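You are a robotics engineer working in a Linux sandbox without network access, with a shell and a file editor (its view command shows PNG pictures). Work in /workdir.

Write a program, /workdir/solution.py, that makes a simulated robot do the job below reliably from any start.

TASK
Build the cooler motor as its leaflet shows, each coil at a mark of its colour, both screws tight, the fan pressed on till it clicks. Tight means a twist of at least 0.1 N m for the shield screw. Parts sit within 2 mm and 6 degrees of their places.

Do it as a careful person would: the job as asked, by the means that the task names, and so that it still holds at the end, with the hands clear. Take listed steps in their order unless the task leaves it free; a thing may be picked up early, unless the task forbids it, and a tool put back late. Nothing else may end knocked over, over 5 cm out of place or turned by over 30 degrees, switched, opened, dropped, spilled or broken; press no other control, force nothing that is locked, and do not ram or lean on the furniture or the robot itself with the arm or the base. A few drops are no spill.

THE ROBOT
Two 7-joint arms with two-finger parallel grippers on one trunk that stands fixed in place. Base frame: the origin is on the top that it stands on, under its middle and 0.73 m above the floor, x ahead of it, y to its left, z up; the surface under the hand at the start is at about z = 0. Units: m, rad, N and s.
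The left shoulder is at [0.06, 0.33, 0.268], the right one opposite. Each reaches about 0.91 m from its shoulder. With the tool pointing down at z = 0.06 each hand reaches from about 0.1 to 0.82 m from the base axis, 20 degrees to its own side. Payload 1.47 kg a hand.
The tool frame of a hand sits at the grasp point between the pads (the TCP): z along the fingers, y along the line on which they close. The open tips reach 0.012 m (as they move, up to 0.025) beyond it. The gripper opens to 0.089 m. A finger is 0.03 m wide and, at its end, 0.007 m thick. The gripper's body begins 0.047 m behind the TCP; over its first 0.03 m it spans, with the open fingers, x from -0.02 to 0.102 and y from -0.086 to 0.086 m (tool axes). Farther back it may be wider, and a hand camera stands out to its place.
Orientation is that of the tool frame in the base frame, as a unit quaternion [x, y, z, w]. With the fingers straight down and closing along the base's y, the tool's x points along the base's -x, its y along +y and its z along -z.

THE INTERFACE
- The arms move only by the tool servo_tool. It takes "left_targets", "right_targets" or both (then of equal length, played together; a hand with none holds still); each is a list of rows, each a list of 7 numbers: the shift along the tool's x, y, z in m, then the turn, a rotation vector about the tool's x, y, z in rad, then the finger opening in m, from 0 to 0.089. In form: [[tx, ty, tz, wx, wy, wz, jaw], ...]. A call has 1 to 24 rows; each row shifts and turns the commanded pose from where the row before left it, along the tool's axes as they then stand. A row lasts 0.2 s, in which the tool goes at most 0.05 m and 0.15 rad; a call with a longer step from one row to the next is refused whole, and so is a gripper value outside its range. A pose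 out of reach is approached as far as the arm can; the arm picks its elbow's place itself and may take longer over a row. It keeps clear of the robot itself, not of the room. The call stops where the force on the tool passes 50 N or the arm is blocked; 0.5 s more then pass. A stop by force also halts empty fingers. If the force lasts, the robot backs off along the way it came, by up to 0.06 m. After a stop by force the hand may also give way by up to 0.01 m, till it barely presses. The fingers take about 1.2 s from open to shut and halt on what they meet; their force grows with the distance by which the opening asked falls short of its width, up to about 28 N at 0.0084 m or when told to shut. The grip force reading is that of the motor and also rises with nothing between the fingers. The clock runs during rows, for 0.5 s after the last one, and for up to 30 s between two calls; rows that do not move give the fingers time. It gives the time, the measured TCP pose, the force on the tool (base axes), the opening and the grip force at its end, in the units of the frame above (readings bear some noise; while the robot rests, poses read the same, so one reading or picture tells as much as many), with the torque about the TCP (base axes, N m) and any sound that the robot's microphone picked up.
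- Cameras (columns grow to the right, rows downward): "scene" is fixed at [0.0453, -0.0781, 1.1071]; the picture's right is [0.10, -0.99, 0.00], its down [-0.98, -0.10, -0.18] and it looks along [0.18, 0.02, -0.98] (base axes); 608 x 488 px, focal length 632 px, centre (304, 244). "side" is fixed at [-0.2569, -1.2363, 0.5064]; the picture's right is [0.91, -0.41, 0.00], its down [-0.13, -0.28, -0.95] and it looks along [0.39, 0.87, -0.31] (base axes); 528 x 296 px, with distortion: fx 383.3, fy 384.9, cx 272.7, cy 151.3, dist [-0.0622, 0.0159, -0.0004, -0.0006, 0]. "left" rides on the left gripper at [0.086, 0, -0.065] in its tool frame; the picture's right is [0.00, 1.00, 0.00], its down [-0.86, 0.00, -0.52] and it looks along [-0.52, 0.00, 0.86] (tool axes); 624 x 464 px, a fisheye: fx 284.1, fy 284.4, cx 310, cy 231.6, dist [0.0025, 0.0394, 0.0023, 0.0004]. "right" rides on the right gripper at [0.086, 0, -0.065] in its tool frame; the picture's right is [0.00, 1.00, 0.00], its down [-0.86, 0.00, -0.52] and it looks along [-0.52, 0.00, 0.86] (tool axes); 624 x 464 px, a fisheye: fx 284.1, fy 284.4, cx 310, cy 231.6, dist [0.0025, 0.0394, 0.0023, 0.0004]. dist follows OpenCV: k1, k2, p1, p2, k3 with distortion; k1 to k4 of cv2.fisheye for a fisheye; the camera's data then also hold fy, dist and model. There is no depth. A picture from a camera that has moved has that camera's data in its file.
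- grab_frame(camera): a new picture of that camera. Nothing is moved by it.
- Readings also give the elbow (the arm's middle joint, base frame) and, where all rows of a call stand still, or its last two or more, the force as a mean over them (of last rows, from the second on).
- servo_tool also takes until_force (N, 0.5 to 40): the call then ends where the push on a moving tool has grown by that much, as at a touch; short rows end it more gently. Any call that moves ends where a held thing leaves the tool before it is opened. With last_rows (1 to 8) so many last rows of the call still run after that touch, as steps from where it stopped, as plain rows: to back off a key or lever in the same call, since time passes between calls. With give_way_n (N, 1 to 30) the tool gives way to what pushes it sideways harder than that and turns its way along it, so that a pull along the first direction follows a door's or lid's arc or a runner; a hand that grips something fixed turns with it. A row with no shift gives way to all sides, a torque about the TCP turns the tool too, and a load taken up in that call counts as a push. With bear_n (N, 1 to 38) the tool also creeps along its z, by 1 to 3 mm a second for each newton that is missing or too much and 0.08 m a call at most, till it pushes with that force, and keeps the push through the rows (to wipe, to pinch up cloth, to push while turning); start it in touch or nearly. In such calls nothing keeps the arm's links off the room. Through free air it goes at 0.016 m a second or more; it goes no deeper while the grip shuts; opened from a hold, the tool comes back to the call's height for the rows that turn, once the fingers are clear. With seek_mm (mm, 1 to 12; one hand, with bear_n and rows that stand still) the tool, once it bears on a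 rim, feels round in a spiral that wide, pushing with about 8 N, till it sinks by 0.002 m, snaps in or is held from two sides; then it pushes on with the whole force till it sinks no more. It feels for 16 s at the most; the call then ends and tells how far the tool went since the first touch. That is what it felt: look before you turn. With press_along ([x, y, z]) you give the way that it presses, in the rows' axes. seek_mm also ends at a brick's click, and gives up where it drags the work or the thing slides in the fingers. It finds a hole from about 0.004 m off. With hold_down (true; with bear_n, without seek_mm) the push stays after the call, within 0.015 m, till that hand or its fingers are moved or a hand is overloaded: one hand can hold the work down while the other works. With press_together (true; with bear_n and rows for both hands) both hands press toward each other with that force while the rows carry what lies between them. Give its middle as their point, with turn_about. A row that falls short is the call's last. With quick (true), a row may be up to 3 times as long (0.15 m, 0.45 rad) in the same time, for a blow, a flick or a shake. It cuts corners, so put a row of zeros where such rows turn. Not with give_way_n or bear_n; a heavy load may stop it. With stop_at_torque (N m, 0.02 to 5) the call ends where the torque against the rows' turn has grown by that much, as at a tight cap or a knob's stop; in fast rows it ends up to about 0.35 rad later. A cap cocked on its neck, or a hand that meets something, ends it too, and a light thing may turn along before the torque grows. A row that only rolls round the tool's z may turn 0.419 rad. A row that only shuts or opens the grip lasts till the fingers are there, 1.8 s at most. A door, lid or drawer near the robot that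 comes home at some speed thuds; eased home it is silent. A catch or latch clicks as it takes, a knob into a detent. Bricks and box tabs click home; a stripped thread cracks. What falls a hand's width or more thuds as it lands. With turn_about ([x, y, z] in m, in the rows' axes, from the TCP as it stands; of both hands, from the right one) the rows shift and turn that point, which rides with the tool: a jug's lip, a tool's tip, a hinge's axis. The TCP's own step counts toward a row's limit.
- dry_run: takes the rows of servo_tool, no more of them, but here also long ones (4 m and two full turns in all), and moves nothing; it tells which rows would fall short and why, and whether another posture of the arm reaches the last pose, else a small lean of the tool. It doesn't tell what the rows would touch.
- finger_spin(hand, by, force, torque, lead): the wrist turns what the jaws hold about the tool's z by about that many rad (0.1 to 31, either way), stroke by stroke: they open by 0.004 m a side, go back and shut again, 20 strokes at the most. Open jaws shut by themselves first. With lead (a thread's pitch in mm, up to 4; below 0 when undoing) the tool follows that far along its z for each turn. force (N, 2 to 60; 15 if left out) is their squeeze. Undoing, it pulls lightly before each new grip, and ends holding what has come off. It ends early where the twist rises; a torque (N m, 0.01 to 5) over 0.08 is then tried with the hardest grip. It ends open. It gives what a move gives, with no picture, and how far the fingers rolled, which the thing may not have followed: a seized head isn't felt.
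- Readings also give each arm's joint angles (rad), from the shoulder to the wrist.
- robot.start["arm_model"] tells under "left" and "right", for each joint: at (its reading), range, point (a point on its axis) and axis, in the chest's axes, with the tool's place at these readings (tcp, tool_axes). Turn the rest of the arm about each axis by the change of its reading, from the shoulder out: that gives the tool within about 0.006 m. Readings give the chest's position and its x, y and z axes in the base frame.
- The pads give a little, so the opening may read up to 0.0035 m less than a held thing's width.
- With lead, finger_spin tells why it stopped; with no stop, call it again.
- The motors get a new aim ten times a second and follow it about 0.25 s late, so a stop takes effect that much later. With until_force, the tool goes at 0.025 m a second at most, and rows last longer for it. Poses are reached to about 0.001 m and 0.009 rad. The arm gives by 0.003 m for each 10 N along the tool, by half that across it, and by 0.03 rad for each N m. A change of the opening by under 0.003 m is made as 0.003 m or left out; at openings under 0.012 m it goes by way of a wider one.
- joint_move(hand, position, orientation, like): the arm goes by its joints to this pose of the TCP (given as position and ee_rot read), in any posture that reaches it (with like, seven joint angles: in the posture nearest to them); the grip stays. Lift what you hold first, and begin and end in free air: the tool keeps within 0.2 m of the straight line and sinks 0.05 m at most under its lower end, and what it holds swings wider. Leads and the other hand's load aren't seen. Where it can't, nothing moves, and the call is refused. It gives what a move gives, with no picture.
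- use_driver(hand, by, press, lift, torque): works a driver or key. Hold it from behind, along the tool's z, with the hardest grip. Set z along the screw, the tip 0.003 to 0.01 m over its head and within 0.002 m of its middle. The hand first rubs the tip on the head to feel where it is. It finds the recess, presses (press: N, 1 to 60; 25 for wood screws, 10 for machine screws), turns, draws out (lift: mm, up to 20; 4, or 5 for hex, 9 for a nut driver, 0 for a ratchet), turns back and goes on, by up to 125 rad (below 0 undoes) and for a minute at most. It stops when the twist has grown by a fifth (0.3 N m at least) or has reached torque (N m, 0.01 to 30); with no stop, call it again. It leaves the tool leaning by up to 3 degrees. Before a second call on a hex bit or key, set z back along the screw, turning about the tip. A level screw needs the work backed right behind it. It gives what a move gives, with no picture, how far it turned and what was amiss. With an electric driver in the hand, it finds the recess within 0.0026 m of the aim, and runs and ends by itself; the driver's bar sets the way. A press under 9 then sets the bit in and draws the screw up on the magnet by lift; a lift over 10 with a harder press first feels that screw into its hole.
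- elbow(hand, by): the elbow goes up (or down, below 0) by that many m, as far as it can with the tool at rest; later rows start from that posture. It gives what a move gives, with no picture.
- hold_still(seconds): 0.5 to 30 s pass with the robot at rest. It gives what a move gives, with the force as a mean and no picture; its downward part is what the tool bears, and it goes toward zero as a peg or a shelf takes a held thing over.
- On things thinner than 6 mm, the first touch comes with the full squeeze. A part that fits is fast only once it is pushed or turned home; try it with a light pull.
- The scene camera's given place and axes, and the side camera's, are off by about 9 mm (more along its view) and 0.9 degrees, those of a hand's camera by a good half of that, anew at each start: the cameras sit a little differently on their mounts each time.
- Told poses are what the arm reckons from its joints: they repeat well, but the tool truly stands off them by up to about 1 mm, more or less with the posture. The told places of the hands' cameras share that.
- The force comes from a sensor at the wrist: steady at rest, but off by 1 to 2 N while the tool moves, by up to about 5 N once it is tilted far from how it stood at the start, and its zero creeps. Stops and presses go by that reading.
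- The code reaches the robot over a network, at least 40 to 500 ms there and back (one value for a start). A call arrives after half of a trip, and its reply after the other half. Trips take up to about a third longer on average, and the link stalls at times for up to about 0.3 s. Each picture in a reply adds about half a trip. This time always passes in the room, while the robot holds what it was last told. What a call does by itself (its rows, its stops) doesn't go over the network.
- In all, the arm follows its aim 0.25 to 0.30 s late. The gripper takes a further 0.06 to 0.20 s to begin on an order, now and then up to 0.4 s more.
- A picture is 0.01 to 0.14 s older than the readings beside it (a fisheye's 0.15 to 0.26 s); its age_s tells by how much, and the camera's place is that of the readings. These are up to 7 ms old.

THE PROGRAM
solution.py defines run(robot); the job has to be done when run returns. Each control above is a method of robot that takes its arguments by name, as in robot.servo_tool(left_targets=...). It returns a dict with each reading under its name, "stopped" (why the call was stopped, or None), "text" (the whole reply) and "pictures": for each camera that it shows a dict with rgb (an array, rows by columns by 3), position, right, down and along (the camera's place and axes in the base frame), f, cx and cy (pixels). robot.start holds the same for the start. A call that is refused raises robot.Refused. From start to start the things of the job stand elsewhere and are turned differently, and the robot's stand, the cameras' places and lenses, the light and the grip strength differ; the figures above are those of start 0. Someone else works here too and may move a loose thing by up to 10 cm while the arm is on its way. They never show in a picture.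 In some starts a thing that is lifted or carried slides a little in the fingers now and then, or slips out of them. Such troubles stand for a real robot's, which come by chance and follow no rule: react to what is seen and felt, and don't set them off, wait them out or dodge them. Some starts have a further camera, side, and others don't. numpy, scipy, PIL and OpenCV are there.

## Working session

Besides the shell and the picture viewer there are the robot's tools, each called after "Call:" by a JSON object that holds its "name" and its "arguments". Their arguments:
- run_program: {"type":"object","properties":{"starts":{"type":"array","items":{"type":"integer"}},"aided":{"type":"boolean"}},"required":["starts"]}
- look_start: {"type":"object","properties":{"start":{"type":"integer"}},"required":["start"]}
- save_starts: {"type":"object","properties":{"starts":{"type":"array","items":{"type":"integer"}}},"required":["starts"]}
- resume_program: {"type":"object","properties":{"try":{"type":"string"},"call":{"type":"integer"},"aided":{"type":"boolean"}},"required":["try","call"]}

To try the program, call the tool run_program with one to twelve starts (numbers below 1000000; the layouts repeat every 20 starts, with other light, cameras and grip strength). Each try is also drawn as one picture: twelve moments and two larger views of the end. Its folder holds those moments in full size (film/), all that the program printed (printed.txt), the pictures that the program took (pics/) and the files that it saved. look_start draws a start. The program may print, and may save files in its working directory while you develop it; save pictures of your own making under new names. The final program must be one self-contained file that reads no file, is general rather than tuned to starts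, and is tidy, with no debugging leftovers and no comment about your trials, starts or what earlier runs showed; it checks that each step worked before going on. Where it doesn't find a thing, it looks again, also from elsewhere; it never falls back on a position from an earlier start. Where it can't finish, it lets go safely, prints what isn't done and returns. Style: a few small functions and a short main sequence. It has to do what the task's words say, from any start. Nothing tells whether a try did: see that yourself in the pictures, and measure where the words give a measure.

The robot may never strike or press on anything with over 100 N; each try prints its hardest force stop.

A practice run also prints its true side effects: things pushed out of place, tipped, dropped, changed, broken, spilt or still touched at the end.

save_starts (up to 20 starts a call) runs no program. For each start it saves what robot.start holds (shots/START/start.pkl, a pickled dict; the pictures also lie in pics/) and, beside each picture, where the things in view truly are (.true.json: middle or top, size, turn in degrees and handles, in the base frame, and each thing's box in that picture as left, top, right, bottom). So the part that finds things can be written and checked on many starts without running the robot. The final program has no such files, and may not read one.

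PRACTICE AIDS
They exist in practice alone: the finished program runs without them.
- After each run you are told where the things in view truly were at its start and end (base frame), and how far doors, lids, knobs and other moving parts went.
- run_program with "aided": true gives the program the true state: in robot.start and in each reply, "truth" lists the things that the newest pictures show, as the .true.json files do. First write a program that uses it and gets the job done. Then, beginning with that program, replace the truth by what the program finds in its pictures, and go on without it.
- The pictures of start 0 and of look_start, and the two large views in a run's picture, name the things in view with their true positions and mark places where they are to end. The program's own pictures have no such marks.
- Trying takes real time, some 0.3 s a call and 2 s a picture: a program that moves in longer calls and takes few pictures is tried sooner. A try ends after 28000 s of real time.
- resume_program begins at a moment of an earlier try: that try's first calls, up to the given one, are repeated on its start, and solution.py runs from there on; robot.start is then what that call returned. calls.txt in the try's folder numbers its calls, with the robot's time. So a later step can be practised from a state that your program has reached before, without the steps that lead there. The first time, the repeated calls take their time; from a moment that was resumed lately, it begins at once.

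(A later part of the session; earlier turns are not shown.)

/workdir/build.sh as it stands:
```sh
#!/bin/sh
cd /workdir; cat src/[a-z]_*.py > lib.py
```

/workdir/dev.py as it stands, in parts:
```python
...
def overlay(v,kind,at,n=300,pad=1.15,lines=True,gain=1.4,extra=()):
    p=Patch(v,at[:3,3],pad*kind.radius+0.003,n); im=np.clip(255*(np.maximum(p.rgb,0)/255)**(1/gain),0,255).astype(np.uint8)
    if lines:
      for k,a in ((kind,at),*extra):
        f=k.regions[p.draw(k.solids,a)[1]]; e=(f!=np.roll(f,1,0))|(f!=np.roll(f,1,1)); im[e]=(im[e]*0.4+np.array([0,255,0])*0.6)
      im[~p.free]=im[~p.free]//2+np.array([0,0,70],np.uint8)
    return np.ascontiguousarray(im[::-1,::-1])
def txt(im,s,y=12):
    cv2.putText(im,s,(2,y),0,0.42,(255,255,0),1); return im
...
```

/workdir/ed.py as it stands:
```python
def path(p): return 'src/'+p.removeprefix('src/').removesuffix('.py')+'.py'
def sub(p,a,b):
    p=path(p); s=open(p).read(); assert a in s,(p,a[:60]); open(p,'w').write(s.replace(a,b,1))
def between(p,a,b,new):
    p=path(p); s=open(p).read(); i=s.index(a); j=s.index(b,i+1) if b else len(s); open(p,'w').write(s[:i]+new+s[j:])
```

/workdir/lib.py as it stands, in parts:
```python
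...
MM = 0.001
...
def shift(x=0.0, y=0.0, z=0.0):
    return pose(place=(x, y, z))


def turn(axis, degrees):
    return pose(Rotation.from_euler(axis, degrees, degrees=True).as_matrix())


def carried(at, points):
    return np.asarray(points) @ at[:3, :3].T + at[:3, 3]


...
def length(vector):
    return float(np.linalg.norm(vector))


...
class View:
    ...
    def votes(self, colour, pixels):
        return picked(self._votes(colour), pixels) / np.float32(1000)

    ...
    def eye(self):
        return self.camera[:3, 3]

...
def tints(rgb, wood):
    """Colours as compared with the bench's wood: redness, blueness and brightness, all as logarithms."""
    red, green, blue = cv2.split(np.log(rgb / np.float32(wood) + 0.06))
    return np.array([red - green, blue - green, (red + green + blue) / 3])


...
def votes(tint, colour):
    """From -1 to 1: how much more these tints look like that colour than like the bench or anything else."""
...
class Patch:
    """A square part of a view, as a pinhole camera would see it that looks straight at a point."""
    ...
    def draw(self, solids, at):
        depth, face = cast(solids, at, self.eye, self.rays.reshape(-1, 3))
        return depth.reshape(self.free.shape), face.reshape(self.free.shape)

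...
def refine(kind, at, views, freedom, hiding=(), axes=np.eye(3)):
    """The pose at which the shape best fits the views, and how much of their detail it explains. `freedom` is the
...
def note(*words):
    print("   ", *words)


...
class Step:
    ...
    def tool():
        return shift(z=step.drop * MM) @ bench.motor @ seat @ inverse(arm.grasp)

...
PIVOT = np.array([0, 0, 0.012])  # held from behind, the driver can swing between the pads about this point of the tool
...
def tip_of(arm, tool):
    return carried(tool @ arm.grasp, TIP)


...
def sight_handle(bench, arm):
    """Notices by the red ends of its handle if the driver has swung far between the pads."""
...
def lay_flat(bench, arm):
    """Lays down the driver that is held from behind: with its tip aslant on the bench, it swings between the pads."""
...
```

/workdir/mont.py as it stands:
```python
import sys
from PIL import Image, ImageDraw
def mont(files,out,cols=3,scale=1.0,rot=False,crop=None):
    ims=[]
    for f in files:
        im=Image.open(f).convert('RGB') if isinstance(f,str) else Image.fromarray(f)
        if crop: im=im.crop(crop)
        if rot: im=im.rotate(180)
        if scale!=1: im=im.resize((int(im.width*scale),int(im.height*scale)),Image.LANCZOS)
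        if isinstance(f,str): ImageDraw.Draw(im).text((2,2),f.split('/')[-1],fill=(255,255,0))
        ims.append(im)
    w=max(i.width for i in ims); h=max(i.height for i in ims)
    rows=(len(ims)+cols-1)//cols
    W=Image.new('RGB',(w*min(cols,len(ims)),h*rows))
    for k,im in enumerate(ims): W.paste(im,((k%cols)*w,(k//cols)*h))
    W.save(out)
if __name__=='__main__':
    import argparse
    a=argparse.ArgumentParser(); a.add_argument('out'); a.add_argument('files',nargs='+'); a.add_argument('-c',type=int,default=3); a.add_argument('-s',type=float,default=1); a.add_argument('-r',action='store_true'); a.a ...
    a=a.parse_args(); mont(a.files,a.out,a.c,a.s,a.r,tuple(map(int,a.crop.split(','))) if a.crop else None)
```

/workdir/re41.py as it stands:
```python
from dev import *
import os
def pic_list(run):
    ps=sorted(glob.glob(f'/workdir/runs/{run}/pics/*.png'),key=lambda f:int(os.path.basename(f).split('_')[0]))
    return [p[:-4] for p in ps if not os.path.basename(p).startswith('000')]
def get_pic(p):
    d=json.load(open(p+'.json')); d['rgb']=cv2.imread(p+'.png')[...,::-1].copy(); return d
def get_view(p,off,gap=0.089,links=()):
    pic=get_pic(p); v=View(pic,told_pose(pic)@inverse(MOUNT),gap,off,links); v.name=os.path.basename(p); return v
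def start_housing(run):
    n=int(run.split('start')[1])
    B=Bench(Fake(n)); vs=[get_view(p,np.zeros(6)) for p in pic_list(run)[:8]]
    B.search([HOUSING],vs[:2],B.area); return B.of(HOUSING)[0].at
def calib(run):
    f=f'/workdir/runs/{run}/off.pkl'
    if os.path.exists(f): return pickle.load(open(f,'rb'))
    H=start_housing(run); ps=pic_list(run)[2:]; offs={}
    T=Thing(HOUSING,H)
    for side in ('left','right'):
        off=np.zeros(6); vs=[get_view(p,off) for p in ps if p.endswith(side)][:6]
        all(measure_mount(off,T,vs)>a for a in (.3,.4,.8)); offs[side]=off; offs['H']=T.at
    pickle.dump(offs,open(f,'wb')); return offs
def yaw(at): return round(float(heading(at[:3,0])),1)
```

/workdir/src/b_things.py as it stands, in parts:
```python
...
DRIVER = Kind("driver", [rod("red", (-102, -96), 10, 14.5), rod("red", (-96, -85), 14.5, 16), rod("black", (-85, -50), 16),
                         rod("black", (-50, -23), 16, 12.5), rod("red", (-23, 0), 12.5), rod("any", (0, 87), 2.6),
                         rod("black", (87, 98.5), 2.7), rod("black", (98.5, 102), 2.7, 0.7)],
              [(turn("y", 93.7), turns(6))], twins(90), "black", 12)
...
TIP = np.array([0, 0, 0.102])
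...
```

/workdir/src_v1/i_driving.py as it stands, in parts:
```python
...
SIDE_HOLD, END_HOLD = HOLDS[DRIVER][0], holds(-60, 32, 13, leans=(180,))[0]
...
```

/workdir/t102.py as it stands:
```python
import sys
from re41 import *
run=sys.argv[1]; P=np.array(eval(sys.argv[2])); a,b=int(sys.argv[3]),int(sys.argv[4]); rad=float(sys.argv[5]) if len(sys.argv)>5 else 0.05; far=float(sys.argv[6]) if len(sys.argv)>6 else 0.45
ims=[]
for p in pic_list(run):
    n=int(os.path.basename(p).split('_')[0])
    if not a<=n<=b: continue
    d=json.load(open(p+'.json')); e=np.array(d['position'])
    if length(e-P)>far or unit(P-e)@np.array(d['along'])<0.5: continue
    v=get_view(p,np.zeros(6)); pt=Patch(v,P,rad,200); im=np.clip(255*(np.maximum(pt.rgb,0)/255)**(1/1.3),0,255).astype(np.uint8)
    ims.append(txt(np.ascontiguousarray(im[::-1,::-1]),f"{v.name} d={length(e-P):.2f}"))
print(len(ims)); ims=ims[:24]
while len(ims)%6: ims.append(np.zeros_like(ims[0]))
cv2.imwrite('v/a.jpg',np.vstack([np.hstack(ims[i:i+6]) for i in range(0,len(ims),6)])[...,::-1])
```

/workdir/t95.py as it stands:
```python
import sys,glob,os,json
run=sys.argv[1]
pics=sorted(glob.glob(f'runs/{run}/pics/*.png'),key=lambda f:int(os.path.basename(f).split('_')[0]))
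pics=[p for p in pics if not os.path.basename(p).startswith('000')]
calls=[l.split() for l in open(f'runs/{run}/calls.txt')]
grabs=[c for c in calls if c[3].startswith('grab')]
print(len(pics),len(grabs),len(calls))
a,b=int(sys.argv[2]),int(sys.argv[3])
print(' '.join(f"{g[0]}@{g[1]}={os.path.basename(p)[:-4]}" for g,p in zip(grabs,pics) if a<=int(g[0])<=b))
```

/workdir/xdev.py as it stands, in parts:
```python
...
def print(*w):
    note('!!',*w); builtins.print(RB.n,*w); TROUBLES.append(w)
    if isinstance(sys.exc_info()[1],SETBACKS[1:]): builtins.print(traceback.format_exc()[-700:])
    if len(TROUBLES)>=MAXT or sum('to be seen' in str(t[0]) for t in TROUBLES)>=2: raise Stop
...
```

View /workdir/v/b.jpg

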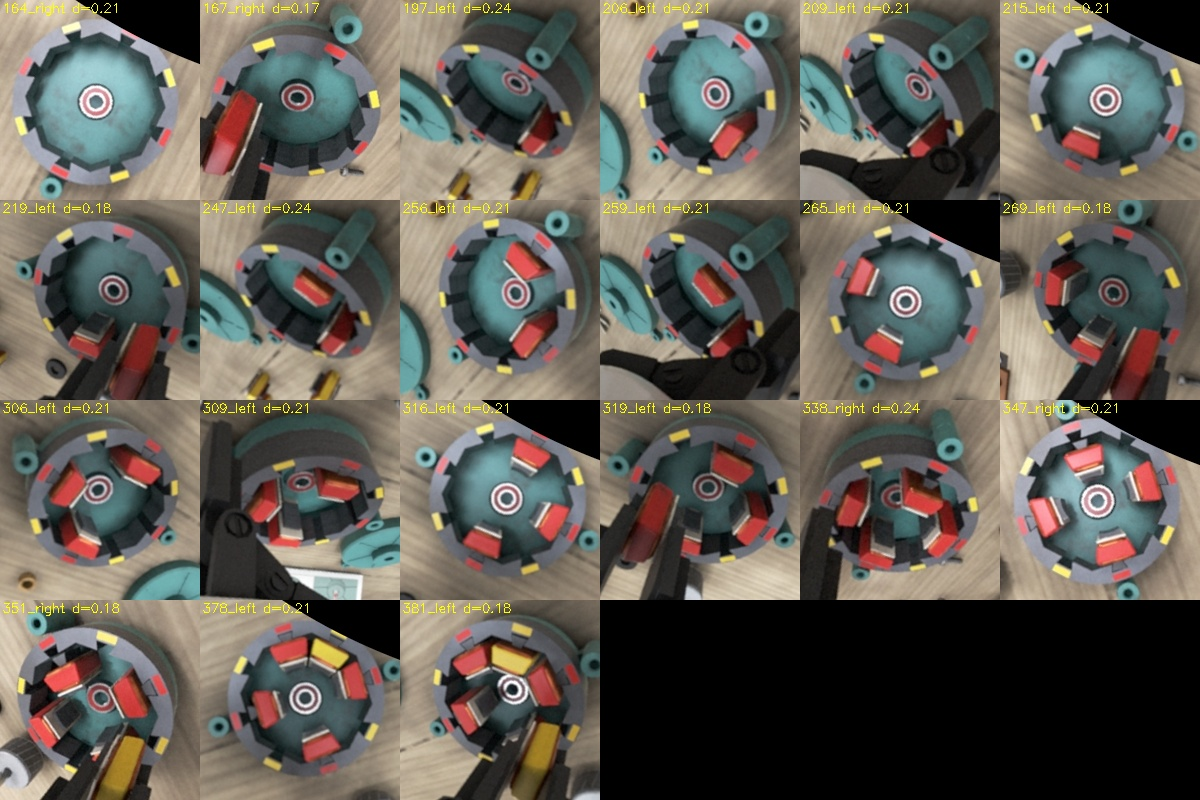

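View /workdir/runs/044_start136/film.png

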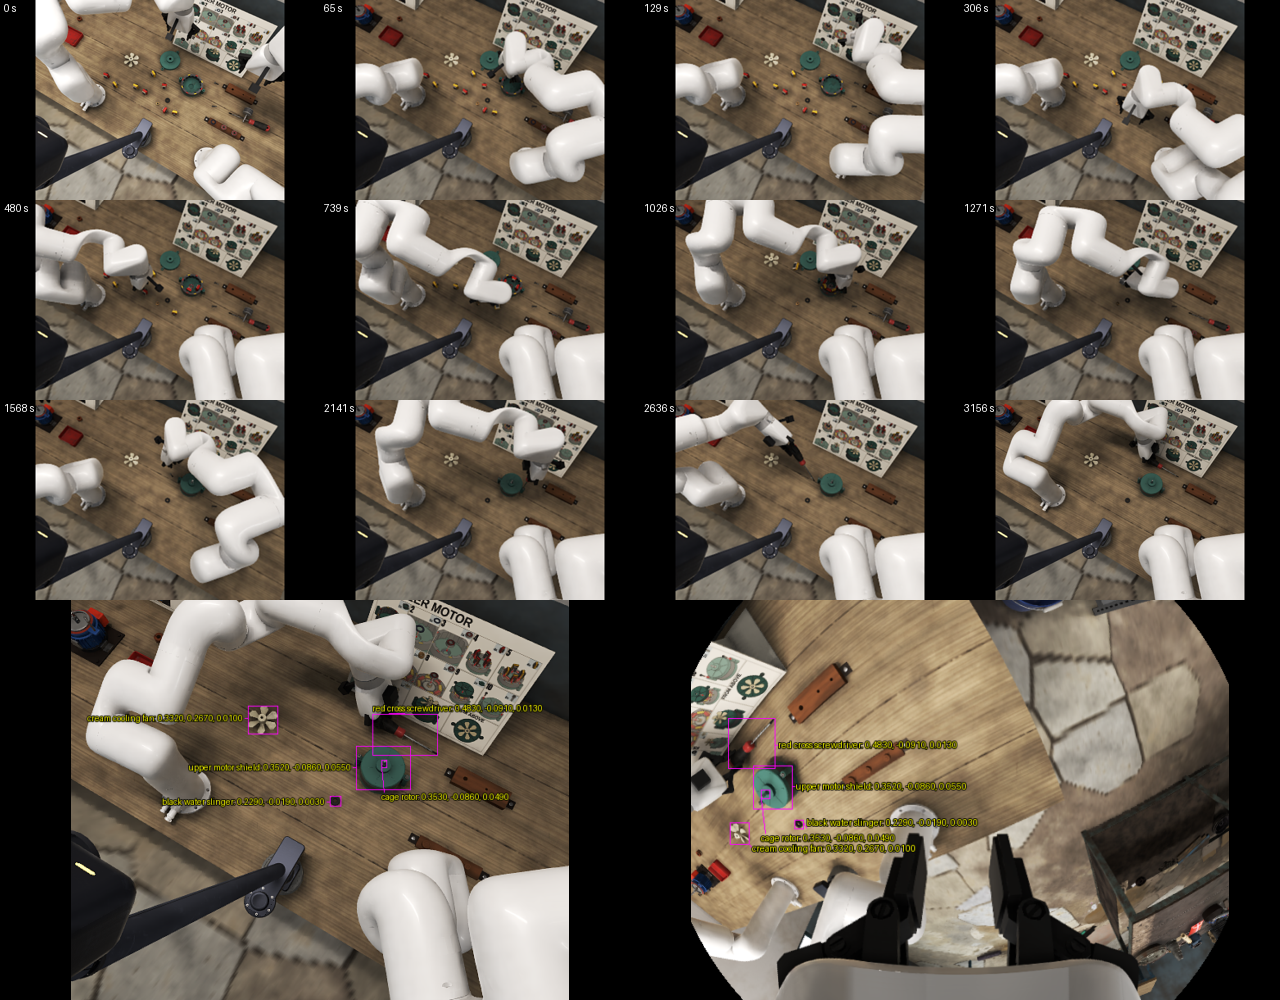

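```bash
cd /workdir && python t95.py 044_start136 880 1250 | cut -c1-2600; cat o1.txt | cut -c1-170; cat src/d_arm.py
```

```text
245 245 1299
947@2159.1=1011_left 953@2171.1=1017_left 955@2172.2=1019_left 958@2176.0=1022_left 961@2181.1=1025_left 963@2184.4=1027_left 965@2185.6=1029_left 970@2194.4=1034_left 972@2198.3=1036_left 979@2211.9=1043_left 987@2235.1=1073_left 990@2243.5=1081_left 996@2255.6=1088_left 1004@2279.5=1118_left 1006@2286.5=1125_left 1012@2298.7=1131_left 1020@2322.7=1161_left 1023@2331.2=1169_left 1029@2343.3=1175_left 1030@2351.2=1176_left 1035@2364.2=1187_left 1041@2376.4=1194_left 1042@2384.3=1195_left 1048@2406.9=1231_left 1049@2414.3=1232_left 1052@2421.2=1240_left 1058@2433.4=1246_left 1059@2441.6=1247_left 1064@2455.1=1258_left 1070@2468.1=1264_left 1071@2475.6=1265_left 1076@2495.1=1300_left 1077@2502.6=1301_left 1081@2519.9=1336_left 1082@2527.4=1337_left 1088@2548.7=1368_left 1094@2561.7=1374_left 1095@2568.7=1375_left 1101@2591.2=1411_left 1102@2598.4=1412_left 1105@2605.5=1420_left 1111@2617.7=1426_left 1112@2625.1=1427_left 1117@2638.1=1439_left 1123@2650.2=1445_left 1124@2657.7=1446_left 1131@2680.8=1478_left 1139@2697.1=1486_left 1140@2704.7=1487_left 1144@2717.5=1494_left 1153@2735.3=1503_left 1154@2742.4=1504_left 1159@2762.6=1539_left 1160@2769.5=1540_left 1165@2785.0=1562_left 1174@2802.9=1571_left 1175@2810.1=1572_left 1182@2833.7=1600_left 1191@2851.4=1609_left 1192@2856.5=1610_left 1199@2879.6=1638_left 1208@2897.0=1647_left 1209@2903.7=1648_left 1217@2929.3=1683_left 1226@2947.5=1692_left 1227@2952.4=1693_left 1235@2978.8=1727_left 1244@2997.2=1736_left 1245@3004.7=1737_left
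129


# ---------------------------------------------------------------- the arms

OPEN, SPARE, LONGEST_STRETCH = 0.089, 0.007, 0.635
HOPS = [turn("z", angle)[:2, 0] * radius for radius, step in ((0, 360), (0.0012, 60), (0.0023, 36)) for angle in turns(step)]


class Trouble(Exception):
    """A step did not go as planned and has to be tried anew."""


SETBACKS = Trouble, ArithmeticError, LookupError, ValueError  # a poor picture may leave nothing to reckon with


@dataclass(eq=False)
class Hold:
    tool: np.ndarray  # in the thing's frame
    width: float
    cost: float
    opening: float  # on the way to the thing


def tool_down(place, camera_heading, pitch=0.0):
    """Fingers down, the camera on the side of that heading; pitch swings the fingers toward the camera's side."""
    return shift(*place) @ turn("z", camera_heading) @ turn("x", 180) @ turn("y", pitch)


class Arm:
    """One arm: `tool` is where it stands, `aim` where it was told to, `grasp` the held thing's pose in the tool."""

    def __init__(self, robot, side):
        self.robot, self.side = robot, side
        model, chest = robot.start["arm_model"][side], np.array(robot.start["chest position"])
        self.zero, self.limits = np.array(model["at"]), np.array(model["range"])
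        self.axes, self.pivots = unit(np.array(model["axis"])), np.array(model["point"]) + chest
        self.zero_tool = pose(Rotation.from_matrix(np.array(model["tool_axes"]).T).as_matrix(), model["tcp"] + chest)
        self.base = self.pivots[0] * (1, 1, 0)
        self.offset, self.mounts, self.held, self.grasp = np.zeros(6), [], None, None
        self.parked = self.clicked = self.halted = False
        self.read(robot.start)
        self.aim, self.jaw = self.tool, OPEN

    def read(self, reply):
        self.tool = pose(Rotation.from_quat(reply[f"{self.side}_ee_rot"]).as_matrix(), reply[f"{self.side}_position"])
        self.gap, self.angles = reply[f"{self.side}_finger_gap"], np.array(reply[f"{self.side}_joint angles"])
        self.push = reply[f"{self.side}_ft_force"][2]
        self.clicked |= bool(re.search("heard:.*(snap|click)", reply["text"]))
        if self.held:
            self.held.at = self.tool @ self.grasp
            if self.gap < 0.003 or "left the tool" in (reply["stopped"] or ""):
                lost, self.held, self.aim = self.held, None, self.tool
                lost.score = 0.0
                raise Trouble(f"the {lost.kind.name} slipped out")
        return reply

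    def view(self, picture, links):
        """The view for a picture just taken; the camera's told place is steadier than the tool's."""
        self.mounts.append(inverse(self.tool) @ told_pose(picture))
        mount = np.mean(self.mounts, axis=0)
        self.mount = pose(Rotation.from_matrix(mount[:3, :3]).as_matrix(), mount[:3, 3])
        return View(picture, told_pose(picture) @ inverse(self.mount), self.gap, self.offset, links)

    def unmasked(self, view):
        """The same view with the held thing left in it."""
        return View(view.picture, view.tool, self.gap, self.offset)

    def outline(self):
        """Points of the gripper and its load, in the tool frame."""
        hand = gripper_skin(round(max(self.gap, self.jaw) / MM))
        return np.r_[hand, carried(self.grasp, self.held.kind.corners)] if self.held else hand

    def links(self, with_hand):
        pivots = self.chain(self.angles[None])[1][0]
        hand = [tube(pivots[4], self.tool[:3, 3], 110)] if with_hand else []
        return [tube(pivots[1], pivots[3], 65), tube(pivots[3], pivots[4], 65)] + hand

    def chain(self, angles):
        """For rows of joint angles: the tool poses, a point on each joint's axis, and these axes."""
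        at, pivots, axes = np.tile(np.eye(4), (len(angles), 1, 1)), [], []
        for pivot, axis, change in zip(self.pivots, self.axes, (angles - self.zero).T):
            pivots.append(at[:, :3, :3] @ pivot + at[:, :3, 3])
            axes.append(at[:, :3, :3] @ axis)
            joint = np.tile(np.eye(4), (len(angles), 1, 1))
            joint[:, :3, :3] = Rotation.from_rotvec(change[:, None] * axis).as_matrix()
            joint[:, :3, 3] = pivot - joint[:, :3, :3] @ pivot
            at = at @ joint
        return at @ self.zero_tool, np.stack(pivots, 1), np.stack(axes, 1)

    def postures(self, tools):
        """Joint angles for each tool pose, and how awkward they are (infinite where out of reach)."""
        tools = np.array(tools)
        wrists = tools[:, :3, 3] - 0.25 * tools[:, :3, 2] - self.base
        angles = np.tile([0, 0.2, 0, 1.4, 0, 1.2, 0], (len(tools), 1))
        angles[:, 0] = np.arctan2(wrists[:, 1], wrists[:, 0]) * self.axes[0, 2]
        at, _, axes = self.chain(angles)
        angles[:, 6] = np.arctan2((np.cross(at[:, :3, 0], tools[:, :3, 0]) * axes[:, 6]).sum(1),
                                  (at[:, :3, 0] * tools[:, :3, 0]).sum(1))
        ease, bounded = np.array([1, 1, 0.15, 1, 1, 1, 1]), [1, 3, 5]
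        for _ in range(25):
            at, pivots, axes = self.chain(angles)
            turning = Rotation.from_matrix(tools[:, :3, :3] @ at[:, :3, :3].transpose(0, 2, 1)).as_rotvec()
            error = np.c_[tools[:, :3, 3] - at[:, :3, 3], 0.3 * turning]
            rates = np.concatenate([np.cross(axes, at[:, None, :3, 3] - pivots), 0.3 * axes], 2) * ease[:, None]
            step = (rates @ np.linalg.solve(rates.transpose(0, 2, 1) @ rates + 1e-4 * np.eye(6), error[..., None]))[..., 0]
            angles += ease * step / np.maximum(1, 2 * np.abs(step).max(1, keepdims=True))
            angles[:, bounded] = np.clip(angles[:, bounded], *(self.limits[bounded] + (0.08, -0.08)).T)
        angles = (angles + np.pi) % (2 * np.pi) - np.pi
        spare = np.minimum(angles - self.limits[:, 0], self.limits[:, 1] - angles)
        stretch = np.linalg.norm(pivots[:, 4] - pivots[:, 1], axis=1)
        cost = (np.abs(angles[:, 2]) + 0.3 * np.abs(angles[:, 4]) + 3 * np.maximum(0.4 - spare, 0).sum(1)
                + 30 * np.maximum(stretch - 0.6, 0) + 0.05 * np.abs(angles[:, 6]))
        reached = (np.linalg.norm(error, axis=1) < 0.001) & (spare.min(1) > 0.07) & (stretch < LONGEST_STRETCH)
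        return angles, np.where(reached, cost, np.inf)

    def own_leeway(self, tools, gap):
        """For each pose: how far the fingers keep outside of what the robot forbids round this arm's column."""
        tips = [(0, y, finger_reach(gap) - 0.007) for y in both(gap / 2 + 0.002)]
        knuckles = [(0, y, -0.029) for y in both(gap / 4 + 0.056)]
        return np.min([level_distance(tools, points, self.base + (x, 0, 0)) - radius
                       for points, radius in ((tips, 0.086), (knuckles, 0.066)) for x in (0.017, 0, -0.026)], axis=0)

    def short_of(self, tool):
        return length(step_between(self.tool, tool) * (1, 1, 1, 0.1, 0.1, 0.1))

    def jump(self, tool, angles):
        """Goes there by the joints; False if the robot finds no way."""
        try:
            reply = self.read(self.robot.joint_move(
                hand=self.side, position=tool[:3, 3].tolist(), like=np.clip(angles, *self.limits.T).tolist(),
                orientation=Rotation.from_matrix(tool[:3, :3]).as_quat().tolist()))
        except self.robot.Refused:
            return False
        arrived = self.short_of(tool) < 0.004
        self.aim, self.parked = tool if arrived else self.tool, False
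        if "force" in (reply["stopped"] or ""):
            raise Trouble(f"the {self.side} arm met something")
        return arrived

    def rows(self, rows, **options):
        targets = [[*map(float, row), float(self.jaw)] for row in rows]
        try:
            return self.read(self.robot.servo_tool(**{f"{self.side}_targets": targets}, **options))
        except self.robot.Refused as refusal:
            raise Trouble(f"a move of the {self.side} arm was refused ({refusal})") from refusal

    def feel(self, tool, force=3, pace=0.0012):
        """Goes there in a straight line at `pace` m a row till it meets that force; gives the way left."""
        whole = step_between(self.aim, tool)
        count = int(max(length(whole[:3]) / pace, length(whole[3:]) / 0.14)) + 1
        way = [nudged(self.aim, whole * index / count) for index in range(count + 1)]
        for first in range(0, count, 24):
            part = way[first:first + 25]
            stopped = self.rows([step_between(np.eye(4), inverse(a) @ b) for a, b in zip(part, part[1:])],
                                **{"until_force": force} if force else {})["stopped"]
            self.aim, self.parked = part[-1], False
            if stopped:
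                along = unit(whole[:3] + 1e-9)
                on_line = shift(*along * (along @ (self.tool - self.aim)[:3, 3])) @ self.aim
                self.aim = on_line if "row's line" in stopped else self.tool
                break
        self.halted = bool(stopped)
        if not stopped and self.short_of(self.aim) > 0.002:
            self.aim = self.tool
        return self.short_of(tool)

    def slide(self, tool, force=None):
        """Goes there in a straight line that should be free."""
        if self.feel(tool, force, pace=0.025) > 0.004 and (self.halted or self.feel(tool, force, pace=0.025) > 0.004):
            raise Trouble(f"the {self.side} hand was held up")

    def hop_down(self, enough, force=3):
        """Touches down here and round about, without dragging anything along, till the tool gets lower than
        `enough`; True if it did, else it ends where it got lowest."""
        def touch(aside):
            self.feel(shift(*aside, self.tool[2, 3] + 0.003 - start[2, 3]) @ start, force=None, pace=0.004)
            self.feel(shift(z=enough - 0.003 - self.aim[2, 3]) @ self.aim, force)
            note("hop", (aside * 1e3).round(1), round((self.tool[2, 3] - enough) * 1e3, 1))
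            return self.tool[2, 3]

        start, heights = self.aim, []
        for aside in HOPS:
            heights.append(touch(aside))
            if heights[-1] < enough:
                return True
        return touch(HOPS[np.argmin(heights)]) < enough

    def rise(self, height):
        self.feel(shift(z=height) @ self.aim, force=None, pace=0.02)

    def grip(self, opening):
        if opening != self.jaw:
            self.jaw = min(opening, OPEN)
            self.rows([np.zeros(6)])

    def hold(self):
        return Hold(inverse(self.grasp), self.gap, 0, self.gap + SPARE + 0.001)

    def release(self):
        self.held = None
        self.grip(self.hold().opening)

    def wiggle(self, force, reach_mm):
        """Presses down with that force while feeling round in a spiral."""
        self.rows([np.zeros(6)] * 8, bear_n=force, press_along=(-self.tool[2, :3]).tolist(), seek_mm=reach_mm)
        self.aim = self.tool
```

```bash
cd /workdir && python t95.py 044_start136 700 946 | cut -c1-1200; python mont.py v/a.jpg runs/044_start136/pics/{1011,1017,1019,1022,1025,1027,1029,1034,1036,1043,1073,1081}_left.png -c 4 -s 0.5; sed -n 940,1010p runs/044_start136/calls.txt | awk '{printf "%s:%s%s ", $1, $2, substr($4,1,1)}'; cat o1.txt | cut -c1-170; uptime
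```

```text
245 245 1299
707@1637.7=765_left 710@1644.1=768_left 716@1654.4=775_left 725@1674.2=784_right 728@1680.0=787_right 734@1692.9=793_right 737@1697.8=796_right 742@1706.3=801_right 759@1754.2=819_right 762@1761.1=822_right 768@1779.0=828_right 783@1812.6=843_left 785@1813.7=845_left 787@1816.0=847_left 793@1829.9=853_left 795@1831.1=856_left 798@1834.6=859_left 801@1839.7=862_left 803@1844.6=864_left 805@1845.8=866_left 814@1869.5=875_left 821@1884.9=882_left 823@1886.0=884_left 826@1889.7=887_left 829@1894.6=890_left 831@1897.8=892_left 833@1899.0=894_left
940:2141.3s 941:2145.3s 942:2147.6s 943:2151.7s 944:2155.8s 945:2157.4s 946:2158.9s 947:2159.1g 948:2163.2j 949:2164.1s 950:2168.5s 951:2169.9s 952:2171.0s 953:2171.1g 954:2172.1s 955:2172.2g 956:2174.4s 957:2175.8j 958:2176.0g 959:2178.8s 960:2181.0s 961:2181.1g 962:2184.3s 963:2184.4g 964:2185.5s 965:2185.6g 966:2189.2s 967:2192.0s 968:2192.9s 969:2194.2s 970:2194.4g 971:2198.2j 972:2198.3g 973:2200.7s 974:2202.0s 975:2204.8j 976:2205.7s 977:2210.3s 978:2211.7s 979:2211.9g 980:2215.5j 981:2220.0s 982:2225.5s 983:2228.1s 984:2231.7j 985:2234.0s 986:2234.9s 987:2235.1g 988:2239.1j 989:2243.4s 990:2243.5g 991:2245.8s 992:2248.6j 993:2249.4s 994:2253.9s 995:2255.4s 996:2255.6g 997:2259.4j 998:2263.8s 999:2269.3s 1000:2271.9s 1001:2275.9j 1002:2278.4s 1003:2279.3s 1004:2279.5g 1005:2286.4s 1006:2286.5g 1007:2288.9s 1008:2291.7j 1009:2292.5s 1010:2297.1s 129
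 23:21:01 up 21:16,  0 users,  load average: 1.31, 0.98, 0.85
```

View /workdir/v/a.jpg

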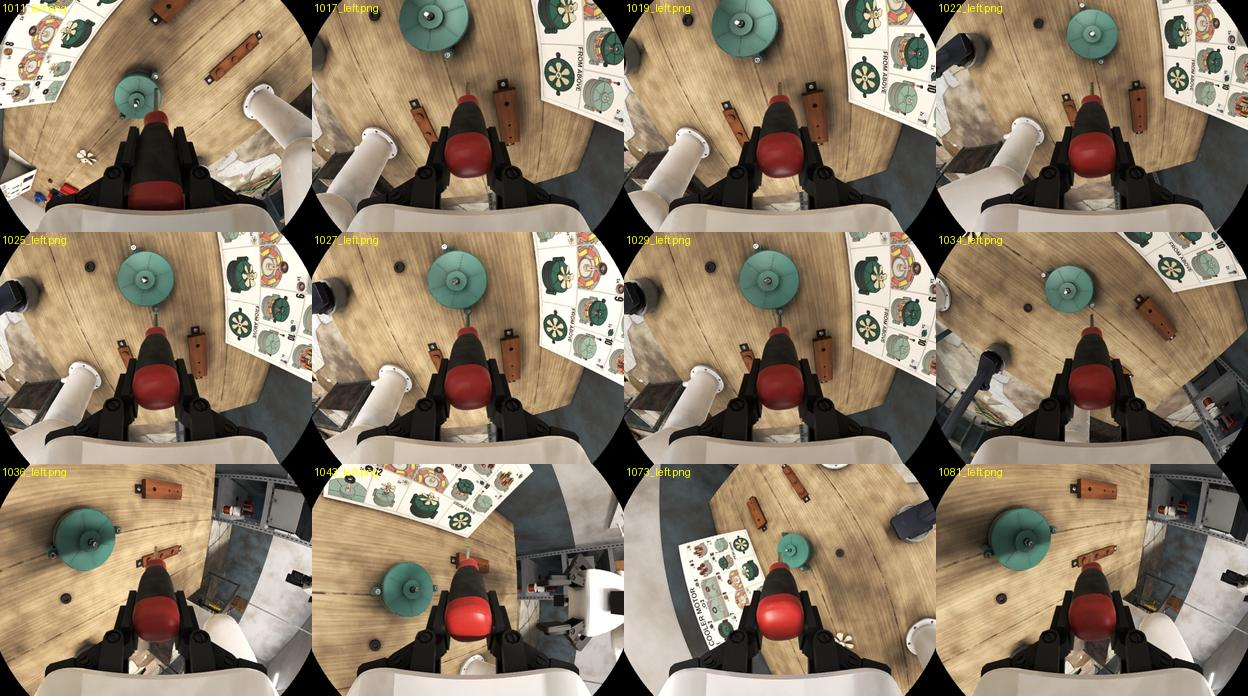

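```bash
cd /workdir && cat > t106.py <<'E'
from re41 import *
import sys
run='044_start136'; off=np.zeros(6); ims=[]
for n in sys.argv[1:]:
    v=get_view(f'runs/{run}/pics/{n}_left',off,0.03)
    patch=Patch(v,carried(v.tool,PIVOT),0.09,70); red=votes(tints(patch.rgb,patch.wood),'red')*patch.free
    G=lambda a,s: shift(*PIVOT)@turn('y',a)@shift(*(0,0,s*MM)-PIVOT)@inverse(END_HOLD.tool)
    R={(a,s):red[DRIVER.colours[patch.draw(DRIVER.solids,v.tool@G(a,s))[1]]=='red'].sum() for a in range(-70,71,2) for s in range(-12,37,3)}
    k=max(R,key=R.get); k0=max((q for q in R if q[1]<=12),key=R.get); g=G(*k)
    at,ex=refine(DRIVER,v.tool@g,[v],(3,.3,3,.5,4,.5),axes=v.tool[:3,:3]); g2=inverse(v.tool)@at
    print(n,'old',k0,round(R[k0]),'wide',k,round(R[k]),'tip',carried(g,TIP)*1e3,'refined tip',carried(g2,TIP)*1e3,'pivot in driver',carried(inverse(g2),PIVOT)*1e3)
    ims.append(txt(overlay(v,DRIVER,at,400,pad=.9),n))
cv2.imwrite('v/a.jpg',np.hstack(ims[:4])[...,::-1])
E
python t106.py 1011 1017 1034 1737 | cut -c1-220; cat o1.txt | cut -c1-170; grep -n "^DRIVER" -A8 src/b_things.py; grep -n "^TIP\|TIP =" src/*.py
```

```text
1011 old (-2, 0) 56 wide (-2, 0) 56 tip [ -5.6412   0.     173.5415] refined tip [ -3.1282   1.1936 175.188 ] pivot in driver [ -0.7652   0.7927 -61.2186]
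1017 old (-58, 12) 90 wide (-58, 12) 90 tip [-147.2551    0.      104.0152] refined tip [-139.9089   -0.3275  111.7137] pivot in driver [  0.3702   0.2892 -69.8057]
1034 old (-58, 12) 94 wide (-58, 12) 94 tip [-147.2551    0.      104.0152] refined tip [-143.0977   -0.1176  108.269 ] pivot in driver [ -0.0084   0.1152 -70.4665]
1737 old (-68, 3) 94 wide (-68, 3) 94 tip [-152.6515    0.       73.6752] refined tip [-152.0917   -1.0019   71.1499] pivot in driver [ -1.8244   1.0113 -61.1786]
129
101:DRIVER = Kind("driver", [rod("red", (-102, -96), 10, 14.5), rod("red", (-96, -85), 14.5, 16), rod("black", (-85, -50), 16),
102-                         rod("black", (-50, -23), 16, 12.5), rod("red", (-23, 0), 12.5), rod("any", (0, 87), 2.6),
103-                         rod("black", (87, 98.5), 2.7), rod("black", (98.5, 102), 2.7, 0.7)],
104-              [(turn("y", 93.7), turns(6))], twins(90), "black", 12)
105-HOUSING = Kind("housing", [rod("teal", (-21, -16), 55)] + [rod("teal", both(21), 7.5, y=y) for y in both(66)]
106-               + around(slab("teal", (13.6, 50), both(5.7), (-16, -11), both(20.8)), turns(45))
107-               + [solid for s in (1, -1) for solid in around(prism("stator", [
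108-                   (43.5, s * 3.9), (43.5, s * 18), (50.8, s * 21), (53.1, s * 14.4), (54.5, s * 7.7)], (-11, 21)), turns(45))]
109-               + around(slab("stator", (49, 54.8), both(7.7), (-11, 21)), turns(45))
src/b_things.py:120:TIP = np.array([0, 0, 0.102])
```

View /workdir/v/a.jpg

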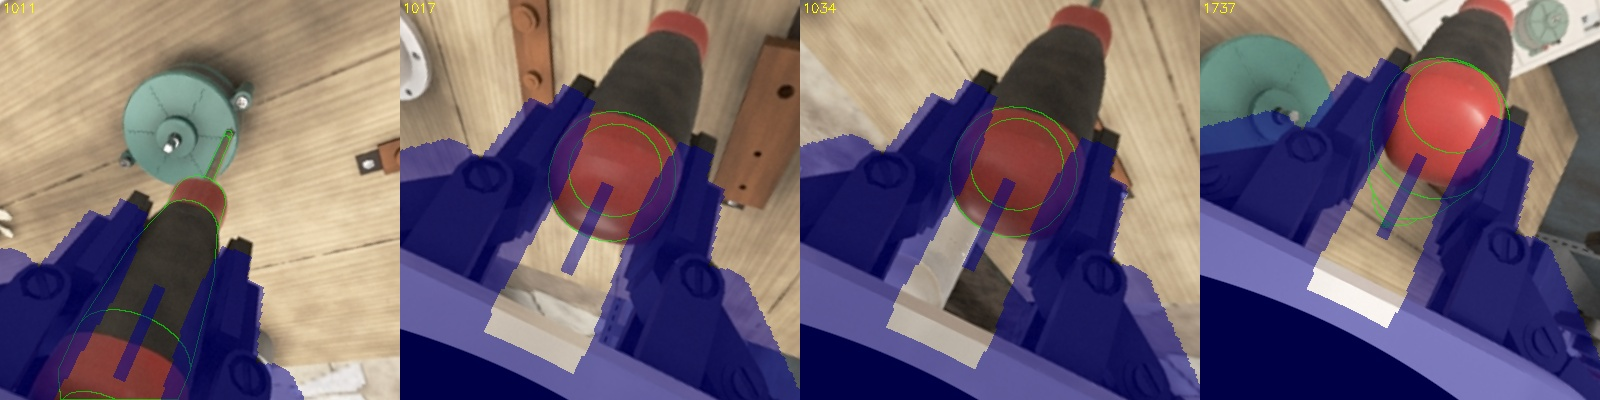

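```bash
cd /workdir && cat > t106.py <<'E'
from re41 import *
import sys
ims=[]
for run,n in [a.split(':') for a in sys.argv[1:]]:
    v=get_view(f'runs/{run}/pics/{n}',np.zeros(6),0.03)
    patch=Patch(v,carried(v.tool,PIVOT),0.09,70); t=tints(patch.rgb,patch.wood); red=votes(t,'red')*patch.free
    G=lambda a,s: shift(*PIVOT)@turn('y',a)@shift(*(0,0,s*MM)-PIVOT)@inverse(END_HOLD.tool)
    R={(a,s):red[DRIVER.colours[patch.draw(DRIVER.solids,v.tool@G(a,s))[1]]=='red'].sum() for a in range(-70,71,2) for s in range(-12,49,3)}
    print(n,'by slide',[(s,max(range(-70,71,2),key=lambda a:R[a,s]),round(max(R[a,s] for a in range(-70,71,2)))) for s in range(-12,49,6)])
    k=max((q for q in R if abs(q[0])<25),key=R.get); g=G(*k)
    at,ex=refine(DRIVER,v.tool@g,[v],(3,.3,3,.5,4,.5),axes=v.tool[:3,:3]); g2=inverse(v.tool)@at
    print('   ',k,round(R[k]),'tip',carried(g,TIP)*1e3,'refined tip',carried(g2,TIP)*1e3,'pivot in driver',carried(inverse(g2),PIVOT)*1e3)
    ims.append(txt(overlay(v,DRIVER,at,400,pad=.9),n))
cv2.imwrite('v/a.jpg',np.hstack(ims[:4])[...,::-1])
E
python t106.py 044_start136:{1017,1034,1043,1737}_left | cut -c1-260; cat o1.txt | cut -c1-170
```

```text
1017_left by slide [(-12, -48, 57), (-6, -50, 73), (0, -52, 83), (6, -56, 88), (12, -58, 90), (18, -64, 87), (24, -66, 78), (30, 4, 78), (36, 2, 86), (42, 0, 85), (48, -20, 68)]
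    (2, 39) 86 tip [  7.0022   0.     212.5178] refined tip [  3.0405   0.3822 198.2702] pivot in driver [ 11.4785   0.7356 -83.94  ]
1034_left by slide [(-12, -48, 62), (-6, -50, 77), (0, -52, 86), (6, -56, 91), (12, -58, 94), (18, -64, 90), (24, -66, 82), (30, 4, 81), (36, 2, 87), (42, 0, 84), (48, -20, 68)]
    (2, 36) 87 tip [  6.8975   0.     209.5196] refined tip [  2.5656   1.0834 198.279 ] pivot in driver [ 11.656    0.542  -83.9341]
1043_left by slide [(-12, -50, 59), (-6, -50, 75), (0, -52, 84), (6, -56, 91), (12, -58, 92), (18, -64, 89), (24, -66, 80), (30, 4, 79), (36, 2, 83), (42, 0, 80), (48, -20, 65)]
    (2, 36) 83 tip [  6.8975   0.     209.5196] refined tip [  4.587    1.4844 203.6043] pivot in driver [  7.6723  -0.36   -89.511 ]
1737_left by slide [(-12, -54, 69), (-6, -58, 80), (0, -66, 91), (6, -70, 91), (12, -70, 72), (18, -70, 53), (24, -66, 40), (30, -22, 39), (36, -2, 59), (42, -2, 76), (48, -24, 75)]
    (-2, 42) 76 tip [ -7.1069   0.     215.5159] refined tip [-13.873    0.0151 205.7585] pivot in driver [  9.9935  -0.832  -91.9955]
129
    calibrated [ 0.0018  0.0024 -0.0152 -0.0107 -0.0017 -0.0031 -0.0096 -0.0074  0.0043] 0.27 [9.77 0.19 0.36 0.36 0.48 0.21]
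    calibrated [-0.0025 -0.0048 -0.0061  0.0121 -0.0024  0.0085 -0.0003  0.0001 -0.004 ] 0.22 [0.32 0.24 0.34 0.12 0.3  0.25]
137
```

View /workdir/v/a.jpg

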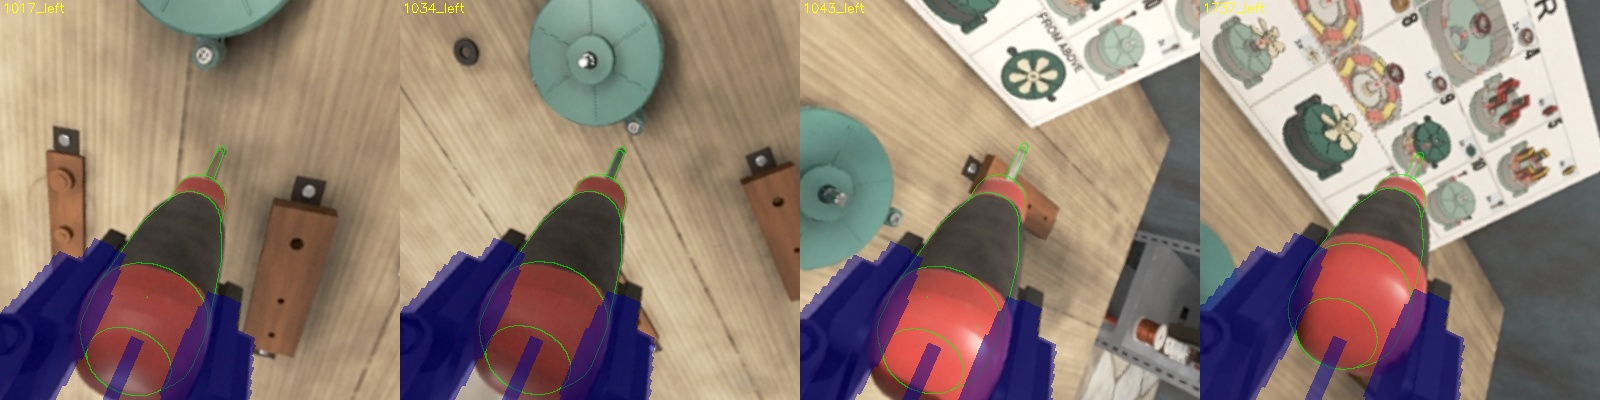

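```bash
cd /workdir; cat > e_7.py <<'E'
from ed import *
between('i_driving','def sight_handle(','def lay_flat(','''def sight_handle(bench, arm):
    """Notices by the colours of its handle if the driver has swung or slid far between the pads."""
    def score(move):
        colours = DRIVER.colours[patch.draw(DRIVER.solids, view.tool @ grasp(move))[1]]
        return sum(vote[colours == colour].sum() for colour, vote in shown.items())

    def grasp(move):
        return shift(*PIVOT + MM * move * (1, 0, 1)) @ turn("y", move[1]) @ shift(*-PIVOT) @ inverse(END_HOLD.tool)

    view = arm.unmasked(bench.look(arm))
    patch = Patch(view, carried(view.tool, PIVOT), 0.09, 70)
    shown = {colour: votes(tints(patch.rgb, patch.wood), colour) * patch.free for colour in ("red", "black")}
    move = max(np.array(list(product((-10, 0, 10), range(-56, 57, 8), range(-12, 37, 12)))), key=score)
    for size in (1, 1, 0.5, 0.25):
        move = max(move + size * np.array(list(product((0, -4, 4), (0, -3, 3), (0, -4, 4)))), key=score)
    note("handle", move, round(score(move)), (carried(grasp(move), TIP) * 1e3).round())
    if length(carried(grasp(move), TIP) - tip_of(arm, np.eye(4))) > 0.018:
        arm.grasp = grasp(move)


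''')
E
python e_7.py && ./build.sh && cat > t107.py <<'E'
from re41 import *
import sys
class A:
    grasp=inverse(END_HOLD.tool)
    def unmasked(s,v): return v
class Bn:
    def look(s,a): return s.v
ims=[]; b=Bn()
for run,n in [a.split(':') for a in sys.argv[1:]]:
    b.v=v=get_view(f'runs/{run}/pics/{n}',np.zeros(6),0.03); a=A(); a.grasp=shift(z=1); t=time.time(); print(run,n,end='')
    sight_handle(b,a); ims.append(txt(overlay(v,DRIVER,v.tool@a.grasp,240,pad=.9),n))
print(time.time()-t)
while len(ims)%6: ims.append(ims[0]*0)
cv2.imwrite('v/a.jpg',np.vstack([np.hstack(ims[i:i+6]) for i in range(0,len(ims),6)])[...,::-1])
E
python t95.py 041_start107 800 1300 | tr ' ' '\n' | awk 'NR%7==0' | tr '\n' ' ' | cut -c1-900; ls runs/043_start3/pics | grep png | tail -22 | tr '\n' ' '; python t107.py 044_start136:{843,875,1011,1017,1034,1036,1043,1073,1081,1336,1540,1737}_left | cut -c1-150; cat o1.txt | cut -c1-170
```

```text
808@1756.0=869_left 836@1818.7=898_left 864@1879.6=927_left 930@1977.8=994_left 1044@2228.2=1110_left 
062_right.png 065_right.png 067_right.png 069_right.png 074_left.png 077_left.png 079_left.png 082_left.png 087_left.png 091_left.png 098_left.png 116_right.png 118_right.png 130_right.png 137_right.png 139_right.png 150_right.png 157_right.png 159_right.png 174_left.png 177_left.png 184_left.png 044_start136 843_left    handle [-1.    2.25 17.  ] 193 [  5.   0. 191.]
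044_start136 875_left    handle [-6.   4.5  6. ] 216 [  7.   0. 179.]
044_start136 1011_left    handle [-11.     8.25   7.  ] 193 [ 12.   0. 179.]
044_start136 1017_left    handle [14.   -5.75 19.  ] 178 [ -2.   0. 192.]
044_start136 1034_left    handle [12. -5. 21.] 172 [ -2.   0. 194.]
044_start136 1036_left    handle [13.   -5.25 20.  ] 173 [ -2.   0. 193.]
044_start136 1043_left    handle [15.  -6.5 18. ] 183 [ -3.   0. 191.]
044_start136 1073_left    handle [12.   -7.25 21.  ] 164 [ -8.   0. 193.]
044_start136 1081_left    handle [12.  -6.5 22. ] 154 [ -6.   0. 195.]
044_start136 1336_left    handle [ 12.   -12.25  23.  ] 151 [-22.   0. 193.]
044_start136 1540_left    handle [ 11.   -10.25  29.  ] 149 [-18.   0. 200.]
044_start136 1737_left    handle [ 10.   -11.75  31.  ] 147 [-23.   0. 201.]
0.42268896102905273
129
    calibrated [ 0.0018  0.0024 -0.0152 -0.0107 -0.0017 -0.0031 -0.0096 -0.0074  0.0043] 0.27 [9.77 0.19 0.36 0.36 0.48 0.21]
    calibrated [-0.0025 -0.0048 -0.0061  0.0121 -0.0024  0.0085 -0.0003  0.0001 -0.004 ] 0.22 [0.32 0.24 0.34 0.12 0.3  0.25]
137
    calibrated [-0.0037  0.0034  0.0002  0.0025 -0.0011  0.0138 -0.0005 -0.0066 -0.0097] 0.3 [0.23 0.63 0.21 0.38 0.53 0.25]
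    calibrated [ 0.0023 -0.0058  0.0092  0.0041 -0.0003  0.0075  0.0003 -0.      0.0068] 0.18 [0.42 0.31 0.14 0.14 0.24 0.28]
123
```

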